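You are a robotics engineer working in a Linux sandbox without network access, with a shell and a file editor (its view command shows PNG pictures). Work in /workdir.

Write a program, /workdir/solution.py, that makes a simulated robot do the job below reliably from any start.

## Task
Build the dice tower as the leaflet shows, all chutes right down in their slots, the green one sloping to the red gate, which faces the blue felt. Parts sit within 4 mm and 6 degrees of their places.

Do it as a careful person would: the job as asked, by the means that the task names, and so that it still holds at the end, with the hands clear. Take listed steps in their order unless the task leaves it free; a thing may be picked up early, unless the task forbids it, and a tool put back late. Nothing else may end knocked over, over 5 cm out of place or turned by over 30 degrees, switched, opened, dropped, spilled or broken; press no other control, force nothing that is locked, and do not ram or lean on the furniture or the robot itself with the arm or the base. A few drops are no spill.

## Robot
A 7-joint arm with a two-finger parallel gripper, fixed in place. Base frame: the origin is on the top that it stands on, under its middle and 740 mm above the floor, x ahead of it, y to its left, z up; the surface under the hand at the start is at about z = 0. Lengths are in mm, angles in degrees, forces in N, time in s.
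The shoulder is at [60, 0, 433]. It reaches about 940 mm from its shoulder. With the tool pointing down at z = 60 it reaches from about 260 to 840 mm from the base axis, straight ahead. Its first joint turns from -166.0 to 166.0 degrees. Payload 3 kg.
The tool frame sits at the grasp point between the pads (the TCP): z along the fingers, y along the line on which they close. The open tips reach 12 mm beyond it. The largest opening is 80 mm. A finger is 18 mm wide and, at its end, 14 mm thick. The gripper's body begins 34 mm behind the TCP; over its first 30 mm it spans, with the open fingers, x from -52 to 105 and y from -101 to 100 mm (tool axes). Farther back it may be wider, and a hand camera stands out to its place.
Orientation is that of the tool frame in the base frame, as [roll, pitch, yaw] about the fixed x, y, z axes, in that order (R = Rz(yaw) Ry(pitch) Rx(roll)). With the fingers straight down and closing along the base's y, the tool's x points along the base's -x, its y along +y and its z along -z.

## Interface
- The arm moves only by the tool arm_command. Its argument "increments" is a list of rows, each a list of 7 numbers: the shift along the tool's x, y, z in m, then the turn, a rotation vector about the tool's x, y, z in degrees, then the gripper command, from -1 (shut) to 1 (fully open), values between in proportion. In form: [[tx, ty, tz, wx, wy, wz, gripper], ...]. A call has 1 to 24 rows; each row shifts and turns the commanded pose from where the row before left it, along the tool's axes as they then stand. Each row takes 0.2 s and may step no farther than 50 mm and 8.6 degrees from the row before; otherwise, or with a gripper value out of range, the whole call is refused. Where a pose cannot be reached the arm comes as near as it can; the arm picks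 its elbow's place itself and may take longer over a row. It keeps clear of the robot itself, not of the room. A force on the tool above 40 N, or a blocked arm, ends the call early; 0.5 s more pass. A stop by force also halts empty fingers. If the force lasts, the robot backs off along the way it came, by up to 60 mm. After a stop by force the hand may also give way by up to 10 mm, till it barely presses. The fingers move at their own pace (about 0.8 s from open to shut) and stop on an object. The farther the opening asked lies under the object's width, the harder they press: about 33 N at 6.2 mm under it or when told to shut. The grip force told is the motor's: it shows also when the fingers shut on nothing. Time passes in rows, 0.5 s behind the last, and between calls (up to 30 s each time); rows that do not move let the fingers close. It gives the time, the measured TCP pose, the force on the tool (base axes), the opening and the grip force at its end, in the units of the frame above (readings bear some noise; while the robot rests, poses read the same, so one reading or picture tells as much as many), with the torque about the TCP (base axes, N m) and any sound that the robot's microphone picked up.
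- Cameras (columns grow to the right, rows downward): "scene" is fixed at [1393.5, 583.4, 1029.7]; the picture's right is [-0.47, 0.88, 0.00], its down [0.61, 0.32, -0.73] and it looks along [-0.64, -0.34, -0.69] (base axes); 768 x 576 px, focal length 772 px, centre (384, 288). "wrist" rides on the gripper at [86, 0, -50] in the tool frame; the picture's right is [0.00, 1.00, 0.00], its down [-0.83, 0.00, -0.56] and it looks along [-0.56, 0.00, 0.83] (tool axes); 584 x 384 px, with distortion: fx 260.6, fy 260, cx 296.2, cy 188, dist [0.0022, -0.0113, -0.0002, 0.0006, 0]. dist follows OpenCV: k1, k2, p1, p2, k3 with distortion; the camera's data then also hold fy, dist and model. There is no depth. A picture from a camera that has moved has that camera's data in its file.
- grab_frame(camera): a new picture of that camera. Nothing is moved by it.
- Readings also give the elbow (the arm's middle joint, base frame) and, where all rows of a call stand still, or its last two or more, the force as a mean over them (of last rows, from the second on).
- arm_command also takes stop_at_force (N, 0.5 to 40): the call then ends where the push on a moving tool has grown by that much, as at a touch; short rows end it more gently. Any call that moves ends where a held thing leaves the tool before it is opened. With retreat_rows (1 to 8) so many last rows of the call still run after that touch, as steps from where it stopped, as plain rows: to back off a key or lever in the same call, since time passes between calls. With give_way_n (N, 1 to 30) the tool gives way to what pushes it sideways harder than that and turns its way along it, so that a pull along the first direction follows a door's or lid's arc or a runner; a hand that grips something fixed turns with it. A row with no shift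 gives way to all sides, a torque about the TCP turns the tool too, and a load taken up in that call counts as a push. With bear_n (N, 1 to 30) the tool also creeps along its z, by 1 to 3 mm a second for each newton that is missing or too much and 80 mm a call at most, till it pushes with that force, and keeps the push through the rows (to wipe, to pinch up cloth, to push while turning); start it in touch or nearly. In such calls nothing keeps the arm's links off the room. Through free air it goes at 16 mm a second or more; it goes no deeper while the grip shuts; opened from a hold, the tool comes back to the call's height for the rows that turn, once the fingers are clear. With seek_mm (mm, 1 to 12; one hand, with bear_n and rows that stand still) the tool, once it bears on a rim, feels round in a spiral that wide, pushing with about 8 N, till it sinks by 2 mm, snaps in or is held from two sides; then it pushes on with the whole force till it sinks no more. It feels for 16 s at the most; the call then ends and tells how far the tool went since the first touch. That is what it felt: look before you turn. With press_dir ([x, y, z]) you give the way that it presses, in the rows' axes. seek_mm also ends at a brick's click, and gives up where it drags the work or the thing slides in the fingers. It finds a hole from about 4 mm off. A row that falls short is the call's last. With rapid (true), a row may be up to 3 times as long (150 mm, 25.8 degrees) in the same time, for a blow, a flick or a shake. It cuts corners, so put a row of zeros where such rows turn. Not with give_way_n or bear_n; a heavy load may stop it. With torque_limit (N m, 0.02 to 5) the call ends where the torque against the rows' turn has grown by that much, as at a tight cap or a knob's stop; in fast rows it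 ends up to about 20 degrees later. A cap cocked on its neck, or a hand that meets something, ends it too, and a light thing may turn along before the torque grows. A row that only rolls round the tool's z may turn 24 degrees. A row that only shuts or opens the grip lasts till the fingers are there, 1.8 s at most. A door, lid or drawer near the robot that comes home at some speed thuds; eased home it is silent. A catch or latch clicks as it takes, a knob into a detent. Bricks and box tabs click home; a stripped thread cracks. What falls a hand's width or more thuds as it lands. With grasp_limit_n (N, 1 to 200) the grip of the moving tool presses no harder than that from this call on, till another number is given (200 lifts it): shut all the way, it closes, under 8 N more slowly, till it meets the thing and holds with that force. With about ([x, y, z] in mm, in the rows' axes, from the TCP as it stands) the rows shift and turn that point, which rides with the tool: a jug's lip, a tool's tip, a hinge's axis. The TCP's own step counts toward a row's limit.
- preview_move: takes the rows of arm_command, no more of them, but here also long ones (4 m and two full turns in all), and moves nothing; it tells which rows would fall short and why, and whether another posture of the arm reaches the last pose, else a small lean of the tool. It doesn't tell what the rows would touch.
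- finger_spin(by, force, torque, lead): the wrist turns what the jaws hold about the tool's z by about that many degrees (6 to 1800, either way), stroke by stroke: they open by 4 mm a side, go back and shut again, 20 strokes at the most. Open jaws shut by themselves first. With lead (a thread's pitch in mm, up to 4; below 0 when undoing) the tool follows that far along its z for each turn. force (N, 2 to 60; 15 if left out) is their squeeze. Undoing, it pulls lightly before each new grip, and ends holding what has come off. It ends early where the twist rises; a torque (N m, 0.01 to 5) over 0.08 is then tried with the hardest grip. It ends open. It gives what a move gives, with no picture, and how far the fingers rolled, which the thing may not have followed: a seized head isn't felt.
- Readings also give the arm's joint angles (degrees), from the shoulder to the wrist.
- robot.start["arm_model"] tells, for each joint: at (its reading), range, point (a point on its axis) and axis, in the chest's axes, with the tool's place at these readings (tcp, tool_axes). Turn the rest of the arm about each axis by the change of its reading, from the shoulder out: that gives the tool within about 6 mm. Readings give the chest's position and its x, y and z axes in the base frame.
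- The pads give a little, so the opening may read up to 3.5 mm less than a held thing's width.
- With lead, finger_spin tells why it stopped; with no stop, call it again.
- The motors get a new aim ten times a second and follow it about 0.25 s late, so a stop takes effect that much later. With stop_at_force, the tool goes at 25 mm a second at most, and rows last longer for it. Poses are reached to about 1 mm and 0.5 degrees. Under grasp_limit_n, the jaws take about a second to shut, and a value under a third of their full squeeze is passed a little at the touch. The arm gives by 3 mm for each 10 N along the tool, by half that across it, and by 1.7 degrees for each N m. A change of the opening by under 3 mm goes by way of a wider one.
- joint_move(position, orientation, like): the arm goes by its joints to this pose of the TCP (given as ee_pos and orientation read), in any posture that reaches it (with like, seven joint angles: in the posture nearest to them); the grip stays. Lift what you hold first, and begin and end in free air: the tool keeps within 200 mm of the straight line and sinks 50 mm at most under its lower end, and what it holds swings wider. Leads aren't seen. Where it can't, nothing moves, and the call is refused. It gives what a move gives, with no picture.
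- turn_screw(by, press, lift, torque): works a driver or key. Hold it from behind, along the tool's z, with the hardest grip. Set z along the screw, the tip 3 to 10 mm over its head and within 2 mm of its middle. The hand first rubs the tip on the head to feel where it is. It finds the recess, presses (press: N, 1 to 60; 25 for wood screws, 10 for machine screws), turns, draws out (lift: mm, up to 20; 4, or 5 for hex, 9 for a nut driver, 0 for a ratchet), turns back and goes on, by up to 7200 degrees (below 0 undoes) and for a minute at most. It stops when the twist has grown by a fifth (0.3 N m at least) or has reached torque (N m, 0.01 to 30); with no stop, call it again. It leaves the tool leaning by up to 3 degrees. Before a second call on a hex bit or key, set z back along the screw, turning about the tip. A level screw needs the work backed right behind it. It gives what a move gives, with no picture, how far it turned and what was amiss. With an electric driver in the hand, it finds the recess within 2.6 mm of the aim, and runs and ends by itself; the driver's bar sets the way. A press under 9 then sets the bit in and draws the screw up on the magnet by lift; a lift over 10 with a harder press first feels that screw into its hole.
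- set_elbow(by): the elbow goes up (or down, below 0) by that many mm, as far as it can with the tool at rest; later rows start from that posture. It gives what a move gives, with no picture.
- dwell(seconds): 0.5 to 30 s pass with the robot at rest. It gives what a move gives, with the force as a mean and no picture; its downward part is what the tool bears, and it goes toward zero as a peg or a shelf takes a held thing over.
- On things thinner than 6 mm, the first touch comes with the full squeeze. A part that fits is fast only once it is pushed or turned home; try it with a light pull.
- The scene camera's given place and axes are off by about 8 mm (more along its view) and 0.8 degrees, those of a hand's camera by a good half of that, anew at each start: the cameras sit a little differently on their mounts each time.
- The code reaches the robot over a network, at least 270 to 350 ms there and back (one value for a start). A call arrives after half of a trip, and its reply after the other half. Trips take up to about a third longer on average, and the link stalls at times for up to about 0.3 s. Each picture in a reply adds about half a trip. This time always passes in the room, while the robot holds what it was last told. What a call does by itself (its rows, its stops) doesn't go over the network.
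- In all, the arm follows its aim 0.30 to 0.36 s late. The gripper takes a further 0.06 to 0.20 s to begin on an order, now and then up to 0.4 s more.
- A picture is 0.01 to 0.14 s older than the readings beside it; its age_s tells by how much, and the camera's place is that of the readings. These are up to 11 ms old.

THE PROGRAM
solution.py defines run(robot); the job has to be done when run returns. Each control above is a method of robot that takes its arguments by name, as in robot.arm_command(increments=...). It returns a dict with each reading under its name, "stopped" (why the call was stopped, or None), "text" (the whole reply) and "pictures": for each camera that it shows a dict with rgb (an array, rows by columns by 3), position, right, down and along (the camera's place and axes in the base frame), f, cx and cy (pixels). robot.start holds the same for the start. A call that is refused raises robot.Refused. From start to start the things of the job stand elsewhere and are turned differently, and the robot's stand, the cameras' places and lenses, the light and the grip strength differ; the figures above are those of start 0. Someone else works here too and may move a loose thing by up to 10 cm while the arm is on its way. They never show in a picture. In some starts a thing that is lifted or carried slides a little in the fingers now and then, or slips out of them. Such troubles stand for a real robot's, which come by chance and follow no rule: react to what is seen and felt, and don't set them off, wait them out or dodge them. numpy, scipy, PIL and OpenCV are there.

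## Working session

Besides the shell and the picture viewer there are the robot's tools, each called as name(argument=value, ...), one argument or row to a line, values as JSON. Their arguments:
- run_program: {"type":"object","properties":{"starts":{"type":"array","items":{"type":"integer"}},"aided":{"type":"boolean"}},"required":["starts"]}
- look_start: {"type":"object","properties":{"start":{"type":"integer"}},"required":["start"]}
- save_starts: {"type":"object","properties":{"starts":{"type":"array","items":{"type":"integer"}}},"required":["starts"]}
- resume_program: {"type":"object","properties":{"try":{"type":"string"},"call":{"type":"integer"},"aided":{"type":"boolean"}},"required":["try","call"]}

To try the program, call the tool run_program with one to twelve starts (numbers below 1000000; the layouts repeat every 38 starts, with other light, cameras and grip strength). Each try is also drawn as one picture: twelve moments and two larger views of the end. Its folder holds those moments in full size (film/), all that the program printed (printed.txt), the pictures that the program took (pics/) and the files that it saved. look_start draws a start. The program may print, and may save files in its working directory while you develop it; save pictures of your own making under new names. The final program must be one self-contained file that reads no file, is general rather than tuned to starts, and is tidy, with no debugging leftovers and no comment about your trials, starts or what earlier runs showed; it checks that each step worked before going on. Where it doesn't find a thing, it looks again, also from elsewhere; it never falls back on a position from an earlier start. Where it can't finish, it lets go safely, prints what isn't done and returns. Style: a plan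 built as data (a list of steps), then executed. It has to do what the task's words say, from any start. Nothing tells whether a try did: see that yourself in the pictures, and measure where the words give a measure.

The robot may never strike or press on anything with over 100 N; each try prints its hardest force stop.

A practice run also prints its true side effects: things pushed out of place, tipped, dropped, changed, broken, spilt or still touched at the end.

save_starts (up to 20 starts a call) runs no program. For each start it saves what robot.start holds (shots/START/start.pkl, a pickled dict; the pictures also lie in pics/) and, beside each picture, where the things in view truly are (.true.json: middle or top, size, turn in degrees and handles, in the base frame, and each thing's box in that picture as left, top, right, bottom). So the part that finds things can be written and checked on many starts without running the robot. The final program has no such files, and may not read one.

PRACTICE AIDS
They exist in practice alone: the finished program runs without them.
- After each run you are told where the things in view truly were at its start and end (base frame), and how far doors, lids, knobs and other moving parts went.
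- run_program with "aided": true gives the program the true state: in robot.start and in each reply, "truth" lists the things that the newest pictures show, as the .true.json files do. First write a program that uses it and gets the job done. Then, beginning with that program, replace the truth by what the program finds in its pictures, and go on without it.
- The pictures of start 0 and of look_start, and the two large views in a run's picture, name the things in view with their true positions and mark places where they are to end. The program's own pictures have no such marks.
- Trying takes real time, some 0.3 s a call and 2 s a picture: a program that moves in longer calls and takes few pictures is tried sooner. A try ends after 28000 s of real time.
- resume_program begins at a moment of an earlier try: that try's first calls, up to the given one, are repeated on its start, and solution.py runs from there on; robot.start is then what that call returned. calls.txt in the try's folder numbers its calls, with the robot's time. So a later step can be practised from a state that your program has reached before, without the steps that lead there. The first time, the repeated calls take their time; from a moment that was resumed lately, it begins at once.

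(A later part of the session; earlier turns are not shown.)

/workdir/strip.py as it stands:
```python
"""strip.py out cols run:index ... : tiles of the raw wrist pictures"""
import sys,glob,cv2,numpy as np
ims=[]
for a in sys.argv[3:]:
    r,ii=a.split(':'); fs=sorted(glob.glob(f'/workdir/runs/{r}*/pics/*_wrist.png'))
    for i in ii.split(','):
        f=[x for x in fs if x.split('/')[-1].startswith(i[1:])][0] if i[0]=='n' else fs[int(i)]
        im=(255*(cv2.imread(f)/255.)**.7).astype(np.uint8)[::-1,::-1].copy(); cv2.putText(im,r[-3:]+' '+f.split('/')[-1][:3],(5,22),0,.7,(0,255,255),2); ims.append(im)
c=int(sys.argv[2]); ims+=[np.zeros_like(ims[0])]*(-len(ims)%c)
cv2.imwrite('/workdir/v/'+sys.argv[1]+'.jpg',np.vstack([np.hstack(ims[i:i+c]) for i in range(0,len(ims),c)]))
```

View /workdir/v/a.jpg

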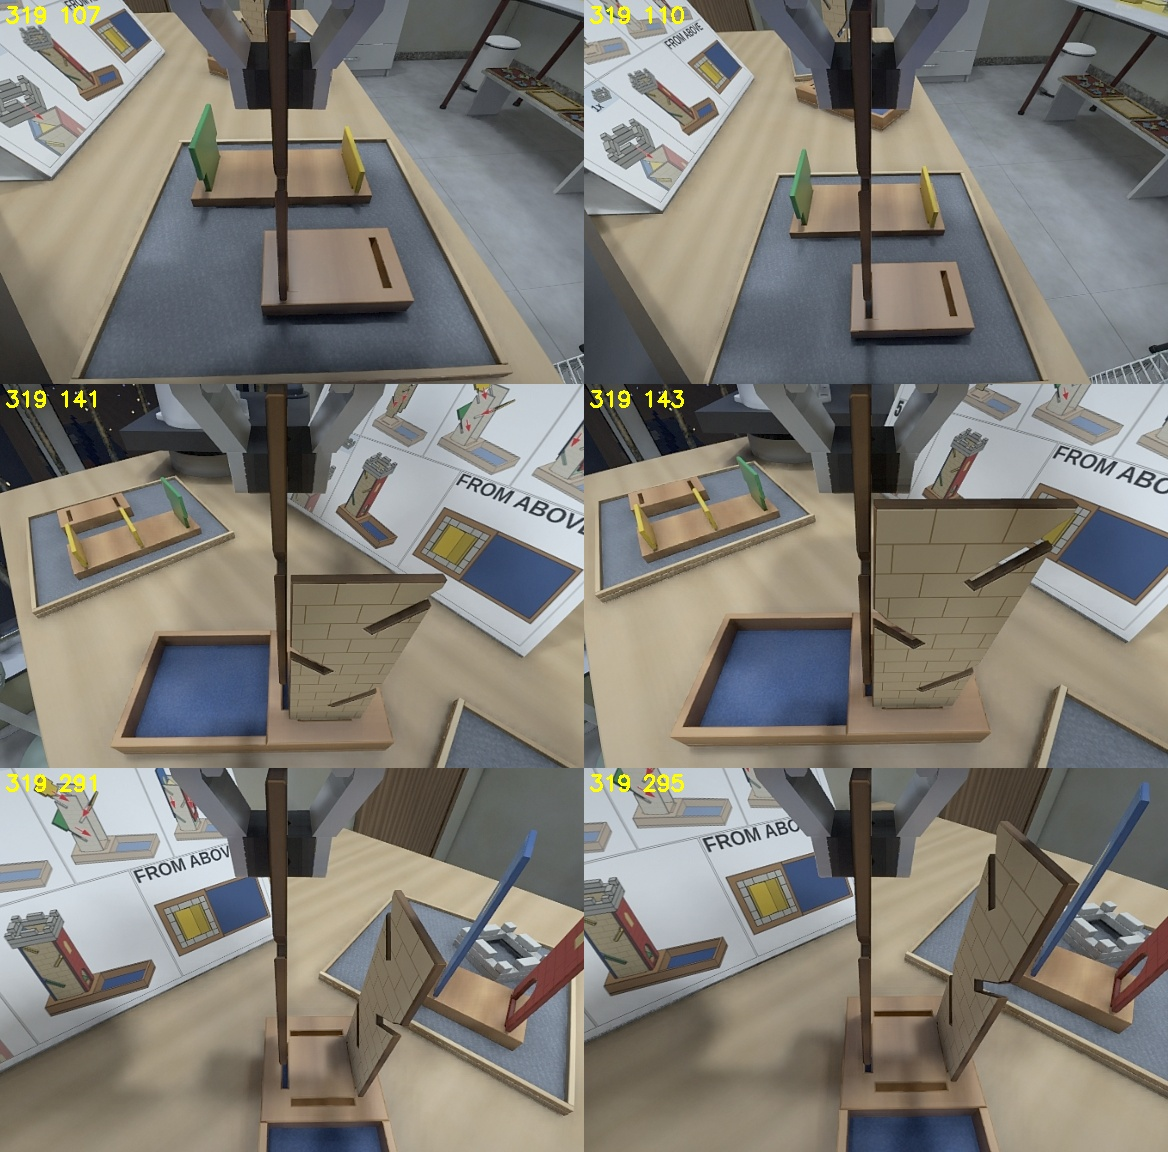

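View /workdir/runs/036_start319/film/04_196s.png

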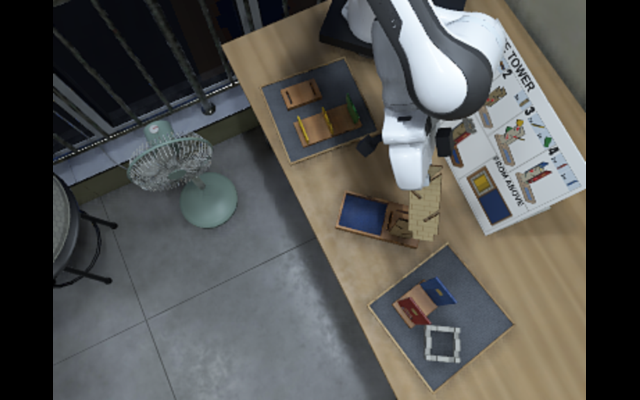

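```bash
cd /workdir && cat dev_tail.py | head -120; python3 dev.py 5
```

```text
# ======== dev wrapper ========
import pickle, base64, os, sys, time as _time, traceback
np.set_printoptions(precision=2, suppress=True, linewidth=250)
_OFF = 0
_S = dict(calls=0, pics=0, fits=0, B=None, t0=_time.time())
def _fmt(a):
    if isinstance(a, (float, np.floating)): return f"{a:.2f}"
    if isinstance(a, (list, tuple)): return "[" + " ".join(_fmt(x) for x in a) + "]"
    return str(a)
def trace(*a):
    with open("trace.txt", "a") as f: f.write(f"[{_S['calls']}] " + " ".join(_fmt(x) for x in a) + "\n")
class _Count:
    def __init__(s, r): s._r = r; s.start = r.start; s.Refused = r.Refused
    def __getattr__(s, n):
        f = getattr(s._r, n)
        def g(**k):
            _S['calls'] += 1
            if _time.time() - _S['t0'] > 4200: raise RuntimeError('dev time limit')
            try: r = f(**k)
            except s.Refused as e:
                _S['calls'] -= 1
                trace('REFUSED', n, str(e), np.array(_S.get('q', [0])), np.array(k.get('like', [0]))); raise
            _S['q'] = r.get('joint angles', _S.get('q')); _S['text'] = r.get('text')
            if r.get('stopped'): trace('STOP', n, r['stopped'][:60], r.get('ft_force'), r.get('wrist_torque')); open('stops.txt', 'a').write(r['text'] + '\n\n')
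            _S['t'] = r.get('time', _S.get('t')); _S['f'] = r.get('ft_force'); _S['tq'] = r.get('wrist_torque')
            if 'truth' in r: _S['truth'] = r['truth']
            if n == 'joint_move': trace('  hop', np.array(r['joint angles']), np.array(r['ee_pos']), r['grip_width'], r['time'])
            for key in r:
                if 'sound' in key or 'micro' in key or 'heard' in key: trace('SOUND', key, r[key])
            return r
        return g
_pic0 = Room.picture
def _pic(self, camera="wrist", data=None):
    d = data or self.hand.robot.grab_frame(camera=camera)["pictures"][camera]
    p = _pic0(self, camera, d); p.n = _S['pics'] = _S['pics'] + 1
    trace('pic', p.n, camera)
    T = _S.get('truth')
    if T is not None:
        T = T['things'] if isinstance(T, dict) else T
        for t in self.things.values():
            if t.held and T:
                est = apply(t.seen_at(p), t.shape.middle)
                b = min(T, key=lambda e: np.linalg.norm(np.array(e['centre']) - est))
                trace('  TRUTH held', b['name'], 'err(tool)', (np.array(b['centre']) - est) @ self.hand.pose[:3, :3], 'tilt', b['tilt'], 'est', np.degrees(np.arccos(t.seen_at(p)[2, 2])), 'yaw', b['yaw'], 'est', heading(t.seen_at(p)[:3, 0]))
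    pickle.dump(dict(data={k: v for k, v in d.items() if k != 'rgb'}, png=cv2.imencode('.png', np.asarray(d['rgb']))[1], camera=camera, q=self.hand.q, opening=self.hand.opening, corr=self.correction[camera].copy(), white=p.white,
                     things={n: (t.pose, t.held) for n, t in self.things.items()}, pose=self.hand.pose, truth=T), open(f"p{p.n:03d}.pkl", "wb"))
    return p
Room.picture = _pic
_fit0 = fit
def fit(pictures, thing, others, doubt, pivot=(0, 0, 0), **k):
    before = thing.pose
    r = _fit0(pictures, thing, others, doubt, pivot, **k)
    _S['fits'] += 1
    trace('  fit', _S['fits'], thing.name, 'held' if thing.held else '', 'pics', [getattr(p, 'n', 0) for p in pictures], f"q {r.quality:.2f} n {r.count}", r.moved, r.spread)
    with open("fits.pkl", "ab") as f:
        pickle.dump(dict(id=_S['fits'], name=thing.name, held=thing.held, before=before, after=thing.pose, pics=[getattr(p, 'n', 0) for p in pictures], corr=pictures[0].correction.copy(), doubt=doubt, pivot=pivot, others=[(o.name, o.pose, o.held) for o in others if o is not thing]), f)
    return r
def _state(B):
    d = {k: v for k, v in B.__dict__.items() if k not in ('hand', 'things', 'scene_pictures')}
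    return dict(d=d, things={n: {k: v for k, v in t.__dict__.items() if k != 'shape'} for n, t in B.things.items()}, aim=B.hand.aim, jaws=B.hand.jaws, calls=_S['calls'], pics=_S['pics'], fits=_S['fits'])
def _wrap(i, step):
    def action(B, *a):
        if _RESUME is not None and i < _RESUME['step'] + _OFF: return
        if _RESUME is not None and not _S.get('loaded'):
            _S['loaded'] = True
            B.__dict__.update(_RESUME['d'])
            for n, v in _RESUME['things'].items(): B.things[n].__dict__.update(v)
            B.hand.aim, B.hand.jaws = B.hand.pose if _RESUME['aim'] is None else _RESUME['aim'], _RESUME['jaws']
            _S.update(calls=_RESUME['calls'], pics=_RESUME['pics'], fits=_RESUME['fits'])
            if _PATCH: exec(_PATCH)
            if B.in_hand() and B.hand.opening < 2: B.recover(False)
        if i > _LAST: return
        if not os.path.exists(f"ck{i}.pkl"):
            pickle.dump(dict(_state(B), step=i), open(f"ck{i}.pkl", "wb"))
        trace('==== step', i, step.title, 't', _S.get('t'), 'cpu', _time.process_time())
        try: return step.action(B, *a)
        except Exception as e:
            pickle.dump(dict(_state(B), step=i, q=B.hand.q, opening=B.hand.opening), open(f"ckT{_S['calls']}.pkl", "wb"))
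            trace('TROUBLE', repr(e) if isinstance(e, Trouble) else traceback.format_exc()); open('stops.txt', 'a').write(str(_S.get('text')) + '\n\n'); raise
    return step._replace(action=action)
PLAN = [_wrap(i, s) for i, s in enumerate(PLAN)]
_run0 = run
_rec0 = Builder.recover
def _rec(self, afresh):
    trace('NOTE recover', afresh)
    try: _rec0(self, afresh)
    except Trouble as e: trace('TROUBLE in recover', repr(e)); raise
Builder.recover = _rec
_goA = Room.go
def _goB(B, q):
    try: _goA(B, q)
    except OutOfReach:
        _S['noway'] = _S.get('noway', 0) + 1; trace('NOTE no way', _S['noway'], B.hand.q, q); pickle.dump(dict(_state(B), q=B.hand.q, goal=q, opening=B.hand.opening), open(f"noway{_S['noway']}.pkl", "wb")); raise
_go0 = _goB
def _go(B, q):
    part = B.in_hand()
    if _DROP and 'drops' not in _S:
        rng = _S['rng'] = np.random.default_rng(int(abs(B.hand.robot.start['ee_pos'][0]) * 100) + int(abs(B.hand.robot.start['pictures']['scene']['position'][0]) * 100))
        _S['drops'] = list(rng.choice(list(FITTINGS), _DROP, replace=False)) if isinstance(_DROP, int) else list(_DROP)
    if _DROP and part and part.name in _S['drops']:
        _S['drops'].remove(part.name); hand = B.hand; rng = _S['rng']
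        way = [hand.q] + (route(hand.q, q, B.boxes(), B.load(), 30.) or route(hand.q, q, B.boxes(), B.load(), 15.))
        u = rng.uniform(0.05, .95) * (len(way) - 1); i = int(u)
        for w in way[1:i + 1]: hand.hop(w)
        hand.hop(way[i] + (way[i + 1] - way[i]) * (u - i))
        d = unit((tool_pose(way[i + 1]) - hand.aim)[:3, 3] * [1, 1, 0]); hand.jaws = 0.
        hand.follow([shift(*d * k) @ hand.aim for k in (8, 16, 24, 24)]); hand.rest(1.5); hand.set_jaws(0)
        trace('NOTE TESTDROP', part.name, hand.aim[:3, 3]); raise Trouble('test drop')
    _go0(B, q)
Room.go = _go
def run(robot):
    robot = _Count(robot)
    if 'orientation' not in robot.start: robot.start = robot.dwell(seconds=0.5)
    _run0(robot)
```

```bash
cd /workdir && grep -h -B2 -A3 "hop by rows" runs/*/trace.txt | cut -c1-330 | head -120; grep -c "hop by rows" runs/*/trace.txt | grep -v ":0"; cat src/b_*.py
```

```text
[123]   hop [  41.    21.8  -50.5  155.6 -120.8  -19.6   74. ] [323.6  18.6 152. ] 4.50 264.10
[124]   hop [  32.    15.6  -46.1  147.8 -107.8  -15.1   67.9] [451.5  -0.  197.5] 4.50 265.60
[125] NOTE hop by rows
[128]   hop [ 43.   46.5   1.9  90.8 -34.7  78.4  59. ] [545.8 335.2 164.3] 4.50 276.20
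[130] pic 29 wrist
[130]   TRUTH held long chute err(tool) [ 0.05 -0.61  1.05] tilt 45 est 45.00 yaw 4.00 est 4.35
--
[127]   TRUTH held long chute err(tool) [-0.78 -0.6   0.49] tilt 0 est 0.19 yaw 37.00 est 36.64
[128]   hop [ -12.    22.8   42.7  148.9  119.   -18.9 -106.1] [365.1  97.1 152.3] 4.50 264.70
[129] NOTE hop by rows
[132] pic 29 wrist
[132]   TRUTH held long chute err(tool) [-0.95  0.04  0.51] tilt 45 est 44.71 yaw -6.00 est -6.42
[132]   fit 35 base  pics [29] q 0.71 n 169 [-0.44  0.34  0.   -0.   -0.   -0.35] [0.15 0.2  0.   0.   0.   0.14]
--
[127]   hop [ -31.8   21.1   47.4  154.8  106.6  -10.9 -130.8] [372.2  29.  143.1] 4.60 264.40
[128]   hop [ -42.7   13.    42.2  150.8  105.3  -17.8 -131.8] [ 418.6 -115.6  203.8] 4.60 265.90
[129] NOTE hop by rows
[132] pic 29 wrist
[132]   TRUTH held long chute err(tool) [-0.29  0.77  0.76] tilt 45 est 44.78 yaw -6.00 est -6.46
[132]   fit 35 base  pics [29] q 0.75 n 175 [-0.4   0.14  0.   -0.   -0.   -0.31] [0.15 0.18 0.   0.   0.   0.13]
--
[33] reach 1.00
[34] ==== step 3 stand the first side wall t 69.50 cpu 18.26
[35] NOTE hop by rows
[37]   hop [ -35.3  -12.1   29.9  155.7    4.4   55.4 -182.7] [378.1 -40.9 266.5] 80.10 79.60
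[38]   hop [ -36.2   -3.6   28.4  158.9    0.    38.  -187.9] [390.4 -51.8 215.1] 80.10 81.10
[40] pic 11 wrist
--
[142]   hop [ -11.5   26.9   46.5  145.   112.   -10.2 -134.1] [386.7 178.9 140.3] 4.50 316.60
[143]   hop [ -39.7   40.1   40.6  130.9   90.1   -2.6 -149.5] [547.8 -11.  104.3] 4.50 318.40
[144] NOTE hop by rows
[147] pic 29 wrist
[147]   TRUTH held long chute err(tool) [ 1.02 -0.45 -0.41] tilt 45 est 44.89 yaw 53.00 est 52.73
[147]   fit 35 base  pics [29] q 0.74 n 165 [-2.07 -1.39 -0.   -0.    0.    0.44] [0.14 0.22 0.   0.   0.   0.14]
--
[244]   hop [   5.7    6.6   75.7  144.   -17.    64.9 -130.3] [137.1 344.8 253.1] 0.00 499.30
[245]   hop [-33.1  43.7 112.2 155.  -50.   57.  -58.6] [107.5 371.2 311.2] 0.00 502.20
[246] NOTE hop by rows
[250] pic 54 wrist
[250]   fit 77 blue wall  pics [54] q 0.82 n 131 [ 0.13 -0.04  0.   -0.17 -0.01 -0.87] [0.36 0.19 0.1  0.07 0.09 0.12]
[250]   fit 78 blue wall  pics [53 54] q 0.78 n 268 [-0.3  -0.08  0.01 -0.04  0.   -0.07] [0.18 0.17 0.09 0.07 0.07 0.11]
--
[259]   TRUTH held blue end wall err(tool) [-0.7  -0.33 -0.16] tilt 0 est 0.45 yaw 177.00 est 176.75
[260]   hop [-37.1  28.3 102.8 138.7 -34.7  66.9 -62.5] [262.2 371.6 325.6] 4.60 529.40
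[261] NOTE hop by rows
[263]   hop [ -42.8   25.3   75.9  149.3  -27.4   53.5 -127.6] [322.2 218.1 201.8] 4.60 536.90
[264]   hop [ -20.2    4.7   53.3  151.9   -8.8   25.5 -145.2] [408.6 241.7 225.5] 4.60 538.90
[266] pic 57 wrist
--
[116]   hop [ -43.5   28.5   54.7  150.3  116.9  -26.2 -162.3] [355.3  -6.7 152.2] 4.40 227.80
[117]   hop [ -52.7   19.8   45.9  142.8  101.   -18.9 -147.1] [ 463.6 -156.2  203.4] 4.40 229.40
[118] NOTE hop by rows
[120]   hop [-18.1  46.2   7.1  92.   27.4  76.3 -56.8] [643.5 -26.7 164.8] 4.40 236.80
[122] pic 29 wrist
[122]   TRUTH held long chute err(tool) [-1.17 -0.44  6.99] tilt 45 est 45.16 yaw 30.00 est 30.03
--
[89] pic 21 wrist
[89]   TRUTH held slotted side wall err(tool) [ 0.28  0.1  -0.03] tilt 0 est 0.24 yaw -136.00 est -136.33
[90] NOTE hop by rows
[92]   hop [ 44.7  21.2 -35.4 132.8   4.8  32.8 -76.5] [571.4  55.2 209.5] 4.70 197.90
[94] pic 22 wrist
[94]   TRUTH held slotted side wall err(tool) [-1.2   0.5  -0.13] tilt 0 est 0.23 yaw 84.00 est 83.71
--
[70] grip second side wall [  0.     0.   160.57 -61.56   0.   169.14] -0.13 [ 67.82 -37.14 -81.53 165.2  -68.95  81.35  -5.  ]
[71]   hop [ 52.2 -26.1 -52.4 156.8 -51.9  80.9 -36.5] [349.9 -97.4 303.5] 0.10 162.10
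[72] NOTE hop by rows
[76] pic 19 wrist
[76]   fit 25 second side wall  pics [19] q 0.69 n 106 [-0.08  0.06  0.    0.1  -0.01  0.3 ] [0.34 0.25 0.1  0.09 0.09 0.25]
[76]   fit 26 second side wall  pics [18 19] q 0.77 n 320 [ 0.1   0.03 -0.02  0.01  0.04 -0.06] [0.17 0.19 0.09 0.08 0.07 0.17]
--
[123]   hop [  19.5   23.2  -46.5  152.2 -123.6  -20.  -116.9] [329.7 -69.3 148.9] 4.50 265.60
[124]   hop [   8.5   17.   -39.8  144.  -110.4  -14.3 -118.8] [ 451.2 -127.5  195.9] 4.50 267.20
[125] NOTE hop by rows
[128]   hop [  24.7   48.2    6.8   87.5  -30.    85.  -112.8] [593.8 212.6 163.7] 4.50 277.60
[130] pic 29 wrist
[130]   TRUTH held long chute err(tool) [-1.16  0.48  0.63] tilt 45 est 44.83 yaw -22.00 est -22.31
--
[274]   hop [-13.3  34.1  85.9 150.5 -31.4  66.6 -89.2] [111.2 297.6 222.4] 0.20 593.40
[275]   hop [-43.8  62.2 112.6 162.2 -59.9  70.1 -50.2] [143.2 311.6 309.3] 0.20 595.50
[276] NOTE hop by rows
[277] TROUBLE Trouble('the arm fell short')
[277] NOTE recover False
[278] ==== step 10 stand the blue wall t 600.90 cpu 70.83
--
[281] grip blue wall [  0.   0. 166.   0.  -0.   0.] -0.14 [-47.09  51.79  98.47 171.65 -75.15  53.44 -45.  ]
[282]   hop [-46.1  58.4 114.7 163.  -57.3  66.7 -50.8] [141.5 310.  309.1] 0.20 610.40
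[283] NOTE hop by rows
[284] TROUBLE Trouble('the arm fell short')
[284] NOTE recover True
[285] ==== step 10 stand the blue wall t 615.80 cpu 73.19
--
[288] grip blue wall [  0.   0. 166.   0.  -0.   0.] -0.11 [-44.38  80.98  90.3  170.8  -88.14  81.12 -41.  ]
[289]   hop [-36.5  80.7 108.  161.2 -70.   86.9 -41.6] [141.4 309.9 309.5] 0.20 625.10
[290] NOTE hop by rows
[291] TROUBLE Trouble('the arm fell short')
[291] NOTE recover False
[292] ==== step 10 stand the blue wall t 631.00 cpu 75.10
--
[295] grip blue wall [  0.   0. 166.   0.  -0.   0.] -0.11 [-44.4   80.04  90.5  170.81 -87.77  80.21 -41.  ]
[296]   hop [-36.7  79.6 108.1 161.2 -69.4  85.8 -41.9] [141.1 309.9 309.4] 0.20 640.50
[297] NOTE hop by rows
[298] TROUBLE Trouble('the arm fell short')
[298] NOTE recover True
--
[101]   TRUTH held slotted side wall err(tool) [ 0.76  0.09 -0.55] tilt 0 est 0.17 yaw -138.00 est -137.86
[102]   hop [  50.7  -26.3  -45.5  152.3  113.9  -24.  -158.1] [452.6 -76.9 356.4] 4.60 231.90
[103] NOTE hop by rows
[104] STOP arm_command stopped in row 9: the held thing left the tool; the commande [0.00 0.60 -0.70] [-0.01 0.01 0.01]
[104] SOUND heard thud
[104] TROUBLE Trouble('the arm was stopped (stopped in row 9: the held thing left the tool; the commanded pose is now the measured one)')
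--
[276]   hop [-43.7  62.2 112.6 162.2 -60.   70.1 -50.3] [142.9 312.1 309.5] 0.10 590.20
[276] REFUSED joint_move it found no way there; nothing moved [-43.7  62.2 112.6 162.2 -60.   70.1 -50.3] [-45.65  57.81  96.12 171.02 -78.32  59.17 -45.  ]
[276] NOTE hop by rows
[277] TROUBLE Trouble('the arm fell short')
[277] NOTE recover False
[278] ==== step 10 stand the blue wall t 595.70 cpu 4.84
--
[282]   hop [-45.6  59.2 114.2 162.8 -57.8  67.4 -50.4] [141.7 310.4 309.3] 0.10 605.20
[282] REFUSED joint_move it found no way there; nothing moved [-45.6  59.2 114.2 162.8 -57.8  67.4 -50.4] [-46.72  53.14  97.88 171.51 -75.94  54.68 -45.  ]
runs/020_start53/trace.txt:1
runs/020_start54/trace.txt:1
runs/020_start55/trace.txt:1
runs/020_start56/trace.txt:2
runs/020_start59/trace.txt:2
runs/020_start62/trace.txt:1
runs/022_start55/trace.txt:1
runs/022_start64/trace.txt:1
runs/022_start67/trace.txt:1
runs/022_start69/trace.txt:4
runs/022_start71/trace.txt:1
runs/023_start69/trace.txt:4
runs/024_start73/trace.txt:1
runs/024_start75/trace.txt:1
runs/025_start71/trace.txt:2
runs/026_start24/trace.txt:1
runs/026_start85/trace.txt:1
runs/027_start101/trace.txt:1
runs/027_start109/trace.txt:3
runs/027_start111/trace.txt:1
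runs/029_start207/trace.txt:1
runs/033_start124/trace.txt:2
runs/033_start129/trace.txt:6
runs/033_start130/trace.txt:2
runs/033_start131/trace.txt:1
runs/034_start132/trace.txt:4
runs/034_start136/trace.txt:1
# ---------------------------------------------------------------------------------- the arm

SHOULDER = np.array([60.0, 0.0, 433.0])
UPPER_ARM = np.array([82.5, 0.0, 316.0])
FOREARM = np.array([-82.5, 0.0, 384.0])
WRIST_TO_TCP = np.array([-88.0, 0.0, 207.0])
JOINT_AXES = (2, 1, 2, 1, 2, 1, 2)
LOW = np.array([-164.0, -99, -164, 27, -164, -33, -209])
HIGH = np.array([164.0, 99, 164, 174, 164, 179, 119])

Links = namedtuple("Links", "shoulder upper elbow fore wrist tool")

# Balls (x, y, z, radius) that cover the links, each in the frame of its link.
BALLS = Links(*(np.array(balls, float) for balls in (
    [[0, 70, 0, 65], [0, -70, 0, 65]],
    [[0, 0, 130, 66], [10, 0, 210, 66], [82, 55, 316, 62], [82, -55, 316, 62]],
    [[-60, 0, 70, 64], [-82, 0, 140, 60]],
    [[0, 40, -170, 50], [0, 78, -90, 42], [0, 75, 0, 54], [0, 0, 0, 56]],
    [[-88, 0, 35, 48], [-88, 0, -5, 50], [-88, 0, -45, 48], [-44, 0, 0, 50]],
    [[0, y, z, r] for y in range(-84, 85, 21) for z, r in ((-53, 19), (-75, 22), (-98, 24))]
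    + [[-41, y, z, 13] for y in (-7, 7) for z in (-57, -77)]
    + [[92, 0, -66, 20], [65, 0, -85, 10], [42, 0, -93, 10], [0, 0, -137, 47],
       [-18, -68, -137, 26], [18, -68, -137, 26], [0, 75, -127, 14]])))


def chain(q):
    """Rotation and origin of each link for joint angles (n, 7)."""
    turns = [spin(axis, q[:, i]) for i, axis in enumerate(JOINT_AXES)]
    upper = turns[0] @ turns[1] @ turns[2]
    fore = upper @ turns[3]
    wrist = fore @ turns[4] @ turns[5]
    shoulder_at = np.tile(SHOULDER, (len(q), 1))
    elbow_at = shoulder_at + upper @ UPPER_ARM
    wrist_at = elbow_at + fore @ FOREARM
    return Links((turns[0], shoulder_at), (upper, shoulder_at), (fore, elbow_at), (fore @ turns[4], wrist_at),
                 (wrist, wrist_at), (wrist @ turns[6], wrist_at + wrist @ WRIST_TO_TCP))


def tool_pose(q):
    rotation, position = chain(np.array([q], float)).tool
    return frame(rotation[0], position[0])


def postures(pose, step=4.0):
    """Joint angles (n, 7) that reach a tool pose, sampled along the last joint."""
    q7 = np.arange(LOW[6], HIGH[6], step)
    wrist = pose[:3, :3] @ spin(2, -q7)
    back = np.einsum("nji,nj->ni", wrist, SHOULDER - pose[:3, 3] + wrist @ WRIST_TO_TCP)
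    a, b = np.linalg.norm(UPPER_ARM), np.linalg.norm(FOREARM)
    cosine = ((back ** 2).sum(1) - a * a - b * b) / (2 * a * b)
    bend = np.degrees(np.arctan2(UPPER_ARM[0], UPPER_ARM[2]) - np.arctan2(FOREARM[0], FOREARM[2]))
    q4 = bend + np.degrees(np.arccos(np.clip(cosine, -1, 1)))
    u = -FOREARM - spin(1, -q4) @ UPPER_ARM
    sine = -back[:, 1] / u[:, 0]
    keep = (np.abs(cosine) < 1) & (np.abs(sine) < 1)
    q7, q4, wrist, back, u, sine = (v[keep] for v in (q7, q4, wrist, back, u, sine))
    found = []
    for q5 in (np.degrees(np.arcsin(sine)), wrap(180 - np.degrees(np.arcsin(sine)))):
        q6 = np.degrees(np.arctan2(u[:, 0] * np.cos(np.radians(q5)), u[:, 2]) - np.arctan2(back[:, 0], back[:, 2]))
        q6 = wrap(q6 - 73) + 73
        upper = wrist @ spin(1, -q6) @ spin(2, -q5) @ spin(1, -q4)
        q1 = np.degrees(np.arctan2(upper[:, 1, 2], upper[:, 0, 2]))
        q2 = np.degrees(np.arccos(np.clip(upper[:, 2, 2], -1, 1)))
        q3 = np.degrees(np.arctan2(upper[:, 2, 1], -upper[:, 2, 0]))
        found.append(np.stack([q1, q2, q3, q4, q5, q6, q7], 1))
        found.append(np.stack([wrap(q1 + 180), -q2, wrap(q3 + 180), q4, q5, q6, q7], 1))
    found = np.concatenate(found)
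    return found[joint_room(found) > 0]


def joint_room(q):
    return np.minimum(q - LOW, HIGH - q).min(-1)


def track(q, pose, rounds=6):
    """Moves postures (n, 7) to a nearby tool pose, or one each, by the least joint motion; also tells which arrive."""
    q = np.array(q, float)
    for _ in range(rounds):
        rotation, at = np.broadcast_to(np.eye(3), (len(q), 3, 3)), np.broadcast_to(SHOULDER, (len(q), 3))
        axes, points = [], []
        for i, axis in enumerate(JOINT_AXES):
            axes.append(rotation[:, :, axis])
            points.append(at)
            rotation = rotation @ spin(axis, q[:, i])
            at = at + rotation @ {2: UPPER_ARM, 3: FOREARM, 5: WRIST_TO_TCP}.get(i, np.zeros(3))
        axes, points = np.stack(axes, 2), np.stack(points, 2)
        jacobian = np.concatenate([np.cross(axes, at[:, :, None] - points, axis=1) / 300, axes], 1)
        miss = np.concatenate([(pose[..., :3, 3] - at) / 300,
                               Rotation.from_matrix(pose[..., :3, :3] @ rotation.transpose(0, 2, 1)).as_rotvec()], 1)
        if np.abs(miss).max() < 1e-3:
            break
        gain = np.linalg.solve(jacobian @ jacobian.transpose(0, 2, 1) + 1e-4 * np.eye(6), miss[..., None])
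        q += np.clip(np.degrees((jacobian.transpose(0, 2, 1) @ gain)[..., 0]), -20, 20)
    return q, np.abs(miss).max(1) < 4e-3


def place_balls(link, balls):
    """Balls (k, 4) of a link at each of its places: (n, k, 4)."""
    rotation, at = link
    centres = np.einsum("nij,kj->nki", rotation, balls[:, :3]) + at[:, None]
    return np.dstack([centres, np.broadcast_to(balls[:, 3], centres.shape[:2])])


def ball_clearance(first, second):
    """Least distance between two sets of balls (n, k, 4)."""
    apart = np.linalg.norm(first[:, :, None, :3] - second[:, None, :, :3], axis=3)
    return (apart - first[:, :, None, 3] - second[:, None, :, 3]).min((1, 2))


def box_clearance(balls, boxes):
    """Least distance of balls (n, k, 4) from boxes, each a pose and half sizes."""
    least = np.full(len(balls), 500.0)
    for pose, half in boxes:
        beyond = np.abs((balls[..., :3] - pose[:3, 3]) @ pose[:3, :3]) - half
        distance = np.linalg.norm(np.maximum(beyond, 0), axis=2) + np.minimum(beyond.max(2), 0)
        least = np.minimum(least, (distance - balls[..., 3]).min(1))
    return least
```

run_program(
  starts=[319],
  aided=true,
)

```text
start 319: the program ran to its end; ended at 202 s after 100 calls; force stops 0; side effects: none; picture: runs/037_start319/film.png
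truly, at the start (base frame, mm): tower base middle [557.0, 173.0, 14.0], turned -86.0 degrees; long chute middle [303.0, 17.0, 42.0], turned 41.0 degrees; short chute middle [349.0, -35.0, 29.0], turned 41.0 degrees; short chute middle [395.0, -88.0, 29.0], turned 41.0 degrees; slotted side wall middle [312.0, -160.0, 95.0], turned 41.0 degrees; slotted side wall middle [266.0, -108.0, 95.0], turned -139.0 degrees; blue end wall middle [700.0, 338.0, 95.0], turned 55.0 degrees; red gate wall middle [757.0, 298.0, 95.0], turned 55.0 degrees; tower crown middle [798.0, 396.0, 23.0], turned 14.0 degrees; tower chute tray middle [311.0, -75.0, 13.0], turned 41.0 degrees
truly, at the end (base frame, mm): tower base middle [557.0, 173.0, 14.0], turned -86.0 degrees; long chute middle [303.0, 17.0, 42.0], turned 41.0 degrees; short chute middle [349.0, -35.0, 29.0], turned 41.0 degrees; short chute middle [395.0, -88.0, 29.0], turned 41.0 degrees; slotted side wall middle [584.0, 230.0, 96.0], turned -86.0 degrees; slotted side wall middle [522.0, 226.0, 96.0], turned -86.0 degrees; blue end wall middle [700.0, 338.0, 95.0], turned 55.0 degrees; red gate wall middle [757.0, 298.0, 95.0], turned 55.0 degrees; tower crown middle [798.0, 396.0, 23.0], turned 14.0 degrees; dice tower leaflet middle [288.0, 374.0, 133.0], turned 41.0 degrees; tower wall tray middle [735.0, 380.0, 13.0], turned 55.0 degrees; tower chute tray middle [311.0, -75.0, 13.0], turned 41.0 degrees
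The dice tower is built.
```

```bash
cd /workdir && cp final_v12.py solution.py; sed -n '/step 4/,$p' runs/037_start319/trace.txt | grep -v "STOP" | cut -c1-260 | awk 'NR<75 || !/feel/' | head -150; grep -h REFUSED runs/*/trace.txt | cut -c1-250
```

```text
[66] ==== step 4 stand the second side wall t 125.40 cpu 8.60
[67]   hop [ -25.1  -12.7    1.6  163.6   -2.8   42.8 -187.5] [ 339.1 -126.9  242.3] 0.10 133.30
[69] pic 18 wrist
[69]   fit 22 second side wall  pics [18] q 0.59 n 237 [-0.41  0.24 -0.01 -0.07  0.04 -0.48] [0.27 0.4  0.1  0.14 0.09 0.36]
[69]   fit 23 second side wall  pics [18] q 0.86 n 238 [ 0.24  0.14  0.01  0.13 -0.02 -0.56] [0.21 0.3  0.1  0.12 0.08 0.31]
[69] grip second side wall [  0.     0.   151.38  15.69  -0.   179.32] 5 -0.04 [  60.81  -30.14  -82.05  164.49  123.4   -25.53 -189.  ]
[70]   hop [  18.8  -22.   -41.3  164.5   58.1    8.  -186.5] [ 433.6 -158.4  304.2] 0.10 138.40
[71]   hop [  60.9  -33.5  -81.7  165.7  118.2  -28.  -183.7] [ 265.7 -108.2  204.5] 0.10 141.00
[74] pic 19 wrist
[74]   fit 24 second side wall  pics [19] q 0.92 n 147 [ 0.36 -0.72  0.   -0.27  0.    0.13] [0.32 0.14 0.1  0.06 0.09 0.12]
[74]   fit 25 second side wall  pics [18 19] q 0.87 n 383 [-0.09 -0.02 -0.   -0.   -0.06 -0.  ] [0.18 0.13 0.08 0.05 0.07 0.11]
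[79] closed 4.90
[80] pic 20 wrist
[80] in hand [-1.31  1.18 -0.52  0.19  0.22 -0.13]
[83] pic 21 wrist
[83]   TRUTH held slotted side wall err(tool) [-1.38  0.95  0.8 ] tilt 0 est 0.26 yaw -139.00 est -139.31
[84]   hop [   5.3  -14.5   13.7  169.3  139.1   -6.5 -161.6] [319.7  -1.6 237.5] 4.80 164.50
[84] REFUSED joint_move it found no way there; nothing moved [   5.3  -14.5   13.7  169.3  139.1   -6.5 -161.6] [ 43.21  15.75 -17.24 135.8   30.51  28.51 -94.  ]
[84] NOTE hop by rows
[87] pic 22 wrist
[87]   TRUTH held slotted side wall err(tool) [-1.16 -0.01  0.49] tilt 0 est 0.20 yaw -86.00 est -86.06
[87]   fit 26 base  pics [22] q 0.83 n 166 [-0.22 -0.89  0.    0.    0.    0.18] [0.1  0.13 0.   0.   0.   0.18]
[87]   fit 27 base  pics [22] q 0.78 n 154 [-0.1  -0.11  0.    0.    0.   -0.05] [0.08 0.11 0.   0.   0.   0.1 ]
[91] pic 23 wrist
[91]   TRUTH held slotted side wall err(tool) [-1.13 -0.4   1.01] tilt 0 est 0.21 yaw -86.00 est -86.05
[91]   fit 28 base  pics [23] q 0.78 n 158 [ 0.19 -0.72  0.    0.    0.    0.09] [0.1  0.13 0.   0.   0.   0.16]
[91]   fit 29 base  pics [23] q 0.73 n 157 [ 0.11 -0.12 -0.    0.    0.   -0.01] [0.08 0.1  0.   0.   0.   0.1 ]
[92] feel True [0. 0.] 1.56 [-0.88  0.87  1.56  0.1  -0.12  0.19]
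[97] press 0 1.09
[99] pic 24 wrist
[99]   fit 30 second side wall  pics [24] q 0.90 n 178 [ 0.19 -0.49  0.37 -0.08  0.07 -0.06] [0.38 0.14 0.78 0.06 0.2  0.14]
[99] ==== step 5 keep the base to hand t 201.10 cpu 10.22
[99] reach 1.00
[276] REFUSED joint_move it found no way there; nothing moved [-43.7  62.2 112.6 162.2 -60.   70.1 -50.3] [-45.65  57.81  96.12 171.02 -78.32  59.17 -45.  ]
[282] REFUSED joint_move it found no way there; nothing moved [-45.6  59.2 114.2 162.8 -57.8  67.4 -50.4] [-46.72  53.14  97.88 171.51 -75.94  54.68 -45.  ]
[288] REFUSED joint_move it found no way there; nothing moved [-35.6  83.1 107.6 161.  -71.2  89.  -41. ] [-44.39  83.82  89.65 170.78 -89.25  83.78 -41.  ]
[294] REFUSED joint_move it found no way there; nothing moved [-46.4  57.9 115.1 163.1 -56.9  66.3 -50.7] [-47.21  51.12  98.75 171.71 -74.74  52.78 -45.  ]
[210] REFUSED joint_move it found no way there; nothing moved [102.3  21.1 -91.6 150.8  30.3  71.   17.7] [ 90.31 -12.65 -63.85 140.7    9.08  64.44 -10.24]
[132] REFUSED joint_move it found no way there; nothing moved [  4.2  29.9  -9.5 147.4  56.7   5.5  74.5] [-17.18  15.47   3.93 141.35  59.68  42.69 -27.18]
[168] REFUSED joint_move it found no way there; nothing moved [ 66.1 -17.3 -43.  146.   92.8   1.5 -11.9] [ 61.6   16.82 -29.51 135.06   6.54  39.69 -29.  ]
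[205] REFUSED joint_move it found no way there; nothing moved [  58.2   17.7  -69.8  139.2 -140.1  -29.7  101.6] [ 51.02  23.54 -41.57 121.84 -92.41  12.74  94.11]
[119] REFUSED joint_move it found no way there; nothing moved [-55.1  21.5  49.  144.1  95.3 -20.5  10. ] [-43.86  35.63  21.93 114.71  53.82  44.57 -49.44]
[122] REFUSED joint_move it found no way there; nothing moved [ 15.3  21.6 -15.2 159.2 -90.1  -5.7  51.1] [ 16.04   6.56   7.67 157.35 -30.31  27.22  10.14]
[230] REFUSED joint_move it found no way there; nothing moved [ -37.8   29.9   64.7  121.6  -15.2   59.4 -146.1] [-3.44 72.8  28.3  70.44 43.96 50.61 56.  ]
[104] REFUSED joint_move it found no way there; nothing moved [  65.7  -33.3  -79.8  164.1  121.3  -29.  -182.7] [  73.54  -25.4   -48.83  151.91   91.48  -11.6  -118.61]
[105] REFUSED joint_move it found no way there; nothing moved [  76.4  -23.6  -53.9  143.8  122.6  -11.5 -152.1] [ 71.98  -7.28 -43.3  148.49  -0.37  27.85 -27.95]
[236] REFUSED joint_move it found no way there; nothing moved [  22.6   25.7   -7.7  154.6   92.3    3.6 -119.9] [  6.68   9.01   9.9  152.53 122.61  31.43 -69.  ]
[154] REFUSED joint_move it found no way there; nothing moved [  63.3   17.5   -4.8  162.7   94.7    1.6 -137. ] [ 37.38   7.59   3.45 162.86 122.24  38.93 -79.  ]
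[82] REFUSED joint_move it found no way there; nothing moved [ 24.2 -12.9 -27.8 158.8 131.2  -1.9 -29.7] [ 41.18  19.23 -32.19 132.64   0.98  33.84 -74.  ]
[167] REFUSED joint_move it found no way there; nothing moved [ 39.6  -8.2   5.1 151.5  -5.4  38.  -68.8] [131.16 -66.17 -72.27 169.64 -47.51  90.62  43.  ]
[382] REFUSED joint_move it found no way there; nothing moved [-30.6 -21.   17.5 164.3  30.1  27.2 -75.2] [-46.31  27.79  74.12 170.59 124.48 -22.56  92.  ]
[80] REFUSED joint_move it found no way there; nothing moved [   6.3  -12.9    8.5  166.7  150.1   -7.6 -178.1] [  66.09  -21.25  -39.32  168.55   43.74   -0.35 -107.48]
[81] REFUSED joint_move it found no way there; nothing moved [ 104.3  -32.3  -71.6  150.   116.8  -20.8 -185.2] [  75.25   -8.    -45.71  142.71   74.11    4.   -139.6 ]
[82] REFUSED joint_move it found no way there; nothing moved [ 119.8  -34.1  -81.9  130.3  107.3  -23.9 -187.6] [ 46.21  16.3  -19.83 135.42  31.43  28.8  -94.  ]
[85] REFUSED joint_move it found no way there; nothing moved [ 143.   -38.5  -97.8  109.8  120.7  -33.1 -208.9] [ 105.51  -21.8   -68.48  149.91   61.22   -3.45 -135.73]
[86] REFUSED joint_move it found no way there; nothing moved [ 123.3  -37.3  -80.2  136.2  107.5  -20.5 -189.9] [  96.09  -14.62  -59.12  136.74   71.13    6.39 -145.96]
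[87] REFUSED joint_move it found no way there; nothing moved [ 129.   -47.6  -76.9  122.5  105.6  -28.6 -200.2] [  68.88    8.06  -38.04  137.28   34.76   33.28 -102.01]
[47] REFUSED joint_move it found no way there; nothing moved [  77.7  -27.7  -80.2  161.9  124.2  -25.1 -169.5] [  65.2   -11.72  -47.67  157.86   76.76   -3.95 -121.75]
[48] REFUSED joint_move it found no way there; nothing moved [  94.   -20.   -75.9  147.5  112.1  -14.6 -162.9] [ 52.71   4.25 -15.13 153.82  29.32  17.21 -74.  ]
[84] REFUSED joint_move it found no way there; nothing moved [ 25.6 -13.5 -28.8 159.1 129.9  -2.3 -28.1] [ 41.51  19.02 -32.46 132.97   1.01  33.73 -74.  ]
[119] REFUSED joint_move it found no way there; nothing moved [-19.4 -10.2  30.8 153.8  -5.6  60.9 -78.4] [ 25.26  15.51  57.26 170.69 -32.45  35.1   22.  ]
[178] REFUSED joint_move it found no way there; nothing moved [120.1 -48.4 -47.5 153.3 -18.9  74.2  38.9] [117.61 -92.72 -74.18 168.08 -50.76 113.39  57.  ]
[551] REFUSED joint_move it found no way there; nothing moved [-33.1  26.8 100.6 144.1 -25.7  79.7 -14.4] [ 29.05  22.5   55.98 169.71 -34.69  32.91  36.  ]
[554] REFUSED joint_move it found no way there; nothing moved [ 30.3  21.7  55.4 169.8 -32.8  32.6  34.5] [-13.81  20.31  95.6  165.93 -42.43  51.56  26.89]
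[265] REFUSED joint_move it found no way there; nothing moved [100.1  21.  -66.8 136.6 -64.2  20.3 -89.1] [  73.22   29.06  -79.98  142.55 -129.58    2.09 -147.21]
[84] REFUSED joint_move it found no way there; nothing moved [   5.3  -14.5   13.7  169.3  139.1   -6.5 -161.6] [ 43.21  15.75 -17.24 135.8   30.51  28.51 -94.  ]
```

```bash
cd /workdir && sed -n 222,256p runs/036_start319/calls.txt; python3 strip.py a 3 036_start319:n295,n306,n310,n313,n316,n319,n322,n325,n328; sed -n 20,110p src/h_*.py; sed -n 285,370p src/g_*.py
```

```text
222 724.8 s arm_command
223 730.6 s arm_command
224 733.4 s arm_command
225 736.9 s arm_command
226 742.7 s arm_command
227 745.4 s arm_command
228 749.0 s arm_command
229 751.2 s arm_command
230 758.1 s dwell
231 760.2 s joint_move
232 763.0 s joint_move
233 764.3 s dwell
234 764.6 s grab_frame
235 766.5 s arm_command
236 770.1 s arm_command
237 771.4 s dwell
238 771.8 s grab_frame
239 775.1 s arm_command
240 777.1 s arm_command
241 780.1 s arm_command
242 782.1 s arm_command
243 784.8 s arm_command
244 788.2 s arm_command
245 789.5 s dwell
246 792.3 s arm_command
247 795.0 s joint_move
248 796.3 s dwell
249 796.7 s grab_frame
250 799.9 s joint_move
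251 801.2 s dwell
252 801.6 s grab_frame
253 806.2 s joint_move
254 807.6 s dwell
255 807.9 s grab_frame
256 811.4 s joint_move

SIDE_WALLS = ("first side wall", "second side wall")
END_WALLS = ("red wall", "blue wall")
HOVER = 45.0
FINGER_ROOM = 7.0       # how far the fingertips may stand out under a part that is laid down


def search_pattern(pitch, doubt, reach):
    """Offsets within an ellipse on a grid that is denser in the middle, the likeliest first."""
    offsets = np.r_[grid(span(12, 25), span(12, 25), 0), grid(span(1.5, 4), span(1.5, 4), 0)] * pitch
    offsets = offsets[np.linalg.norm(offsets[:, :2] / reach, axis=1) <= 1]
    return offsets[np.argsort(np.log1p((offsets[:, :2] / doubt) ** 2).sum(1), kind="stable")[1:]]


WALL_PLAY = (search_pattern(1.2, (2.4, 0.9), (14.5, 2.7)),) * 2
CHUTE_PLAY = search_pattern(1.0, (4, 0.7), (9, 1.3)), search_pattern(1.0, (0.5, 2), (1.3, 3.2))
CROWN_PLAY = (search_pattern(2.0, (9, 9), (5, 5)),) * 2


def fingertip(turn):
    """The lowest point of the shut fingers in the tool's frame, for a tool that is turned like this."""
    lean = turn[2, 0]
    return np.array([-9 * np.sign(lean) * (abs(lean) > 0.1), 0, 12])


def jaws_for(grip):
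    return min(80, grip.width + 9) if grip.width > 20 else 34


def finger_points(opening, path):
    """Points that fill the room which the fingers sweep along a straight path of the tool."""
    one = np.concatenate([grid(span(9, 5), opening / 2 + max(0, -z - 8) * 0.5 + np.linspace(0, 14, 4), z)
                          for z in (12, 8, 3, -2, -7, -13, -20, -28)])
    return np.concatenate([apply(between(*path, share), np.r_[one, one * [1, -1, 1]])
                           for share in (0, 0.3, 0.55, 0.75, 0.9, 1)])


def from_above(pose, width, cost):
    return Grip(pose, up(HOVER) @ pose, width, cost)


def edge_grips(part, depth, steepest):
    """Grips on a plate's top edge, upright or tilted in its plane, with the fingertips so far down as the palm allows.

    A tilt below 0 turns the wrist camera away from the plate's foot, so less of that is allowed.
    """
    shape, grips = SHAPES[part], []
    for tilt, turn in itertools.product(sorted(range(-min(steepest, 30), steepest + 1, 10), key=abs), (0, 180)):
        pose = rz(turn) @ ry(tilt) @ DOWN
        sunk = min(depth + apply(pose, fingertip(pose))[2], (28 - shape.half[0] * abs(pose[2, 0])) / abs(pose[2, 2]))
        grips.append(from_above(up(shape.middle[2] * 2 - sunk) @ pose, 5, abs(tilt) / 100 + 0.1 * (tilt < -20)))
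    return grips


def pinches(shape):
    """Where the fingers can hold a part: frames whose y is the closing line, each with the width along that."""
    if shape is CROWN:
        one_side = [(shift(x, 33.2, 17), 11) for x in (0, -15, 15)] + [(shift(0, 33, 15) @ rx(90), 30)]
        return [(rz(side) @ pinch, width) for side in (0, 90, 180, 270) for pinch, width in one_side]
    width, height = 2 * shape.half[0], 2 * shape.middle[2]
    heights = (57, 101, 146) if height > 100 else (height - 20, height - 8)
    found = [(up(z) @ rz(90), width + 0.9) for z in heights]
    found += [(shift(x, 0, z), 5) for x in (0, 15 - width / 2, width / 2 - 15) for z in (10, *heights[-2:])]
    return found + [(shift(x, 0, height / 2) @ rx(90), height + 0.9) for x in (0, -16, 16) if height < 100]


def any_grips(shape, pose):
    """All grips from above on a part that lies at a pose: deep ones, and such with the very tips, for a flat plate."""
    grips, body = [], [(shift(*shape.middle), shape.half)]
    for (pinch, width), turn in itertools.product(pinches(shape), (0, 180)):
        for roll in np.arange(0, 360, 7.5 if width > 20 else 15):
            tool = pinch @ rz(turn) @ ry(roll)
            lean = pose @ tool
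            if lean[2, 2] > -0.45 or abs(lean[2, 1]) > 0.75:
                continue
            cost = np.linalg.norm(pinch[:3, 3] - shape.middle) / 400
            pads = [(4 * Z, cost), (fingertip(lean) + 3 * unit(lean[2, :3] * [1, 0, 1]), cost + 0.1)]
            for pad, cost in pads[:1 + (width > 20)]:
                at = tool @ shift(*-pad)
                grip = Grip(at, at @ up(-HOVER), width, cost)
                if (box_clearance(place_balls((at[None, :3, :3], at[None, :3, 3]), BALLS.tool), body)[0] > 3
                        and not shape.contains(finger_points(jaws_for(grip), (grip.hover, at))).any()):
                    grips.append(grip)
    return sorted(grips, key=lambda grip: grip.cost)


def wall_fitting(part, side, let_go=0.0):
    """A wall on the side of the tower that faces so many degrees from the felt; end walls come in from the side."""
    out, is_end = rz(side)[:3, 0], part in END_WALLS
    seats = [shift(*out * WALL_OFFSET) @ rz(turn) for turn in ((90, -90) if is_end else (0,))]
    grips = edge_grips(part, 7 + let_go if let_go else 36, 30 if is_end else 40)
                                              ((-80, -100, -60), (60, 70)), ((0, 25, -25), (42, 50)))]
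        quality = calibrate(pictures, base, self.correction["wrist"])
        trace("calibrate", quality, untwist(self.correction["wrist"]))
        if min(quality) < 0.35:
            raise Trouble("the pictures of the base do not agree")
        self.locate("leaflet")
        overviews = self.locate("wall tray") + overviews + self.locate("chute tray")
        any(self.spot_crown(picture, self.things["wall tray"].pose[:3, 3], 420) for picture in overviews)
        self.margin, self.limits = 2.0, self.fence()


    # ---- finding a part that has gone astray

    def views_of(self, point, views):
        """Takes such of some views of a point as the arm can reach."""
        pictures = []
        for turns, elevations, distances in views:
            with contextlib.suppress(OutOfReach):
                pictures.append(self.look(point, outward(point, *turns), elevations, distances))
        return pictures

    def seek_in(self, part, pictures, around, radius, enough):
        """The rough pose in which two or more pictures show a part's colour and outline, or None."""
        if len(pictures) < 2:
            return None
        twins = [other.box(6) for other in self.known([part.name]) if other.shape is part.shape]
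        alike = [apply(pose, grid(*(span(size, 5) for size in half))) for pose, half in twins]
        if part.shape is BLUE_WALL:
            alike.append(apply(self.things["base"].pose, np.c_[FELT, np.full(4, TRAY_FLOOR)]))
        if part.shape is CROWN:
            alike.append(apply(self.table_frame(), FLOOR))
        searched = [copy.copy(picture) for picture in pictures]
        for picture in searched:
            picture.free = picture.free.copy()
            for points in alike:
                picture.block(points)
        self.mask_leaflet(searched)
        pose, quality = silhouette(part.shape, PAINT[part.shape]).seek(searched, around, radius,
                                                                      lying(part.shape) + [np.eye(4), DOWN])
        trace("seek", part.name, quality, pose is not None and apply(pose, part.shape.middle))
        return pose if quality > enough else None

    def inspect(self, part, point):
        """Measures from close by how a part lies near a point; returns the pictures, or None if it is not there.

        Its edges are tried both where its colour shows and, if it has a known pose, where it was left.
        """
        middle, pictures = part.shape.middle, self.views_of(point, CLOSE_VIEWS)
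        poses, enough, part.pose = [part.pose] * (part.pose is not None), 0.6, None
        rough = self.seek_in(part, pictures, point, 90, 0.72)
        if rough is not None:
            poses += [rough @ shift(*middle) @ turn @ shift(*-middle) for turn in (rx(0), rx(180), ry(180), rz(180))]
            enough = 0.52 if part.shape is CROWN else 0.6
        if not poses or len(pictures) < 2:
            return None
        pose, quality = best_fit(pictures, part, poses, self.known(), ([4] * 6, [2] * 6, [1] * 6), middle)
        trace("inspect", quality, apply(pose, middle), pose[2, :3])
        if quality < enough:
            return None
        part.pose = pose
        return pictures

    def seek(self, part, last_seen):
        """Finds a part wherever and however it lies: round the place where it was last seen, then all over the table."""
        pictures = None if part.pose is None else self.inspect(part, apply(part.pose, part.shape.middle))
        for place in [last_seen] + [self.things[name].pose[:3, 3] for name in ("base", *TRAYS, "leaflet")]:
            if not pictures:
                rough = self.seek_in(part, self.views_of(place * [1, 1, 0], WIDE_VIEWS), place, 320, 0.6)
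                pictures = None if rough is None else self.inspect(part, apply(rough, part.shape.middle))
        if not pictures:
            raise Trouble(f"cannot find the {part.name}")
        for tray in TRAYS:
            self.measure(tray, pictures, (2.5, 2.5, 0, 0, 0, 0.8), 0.6)
        return pictures
```

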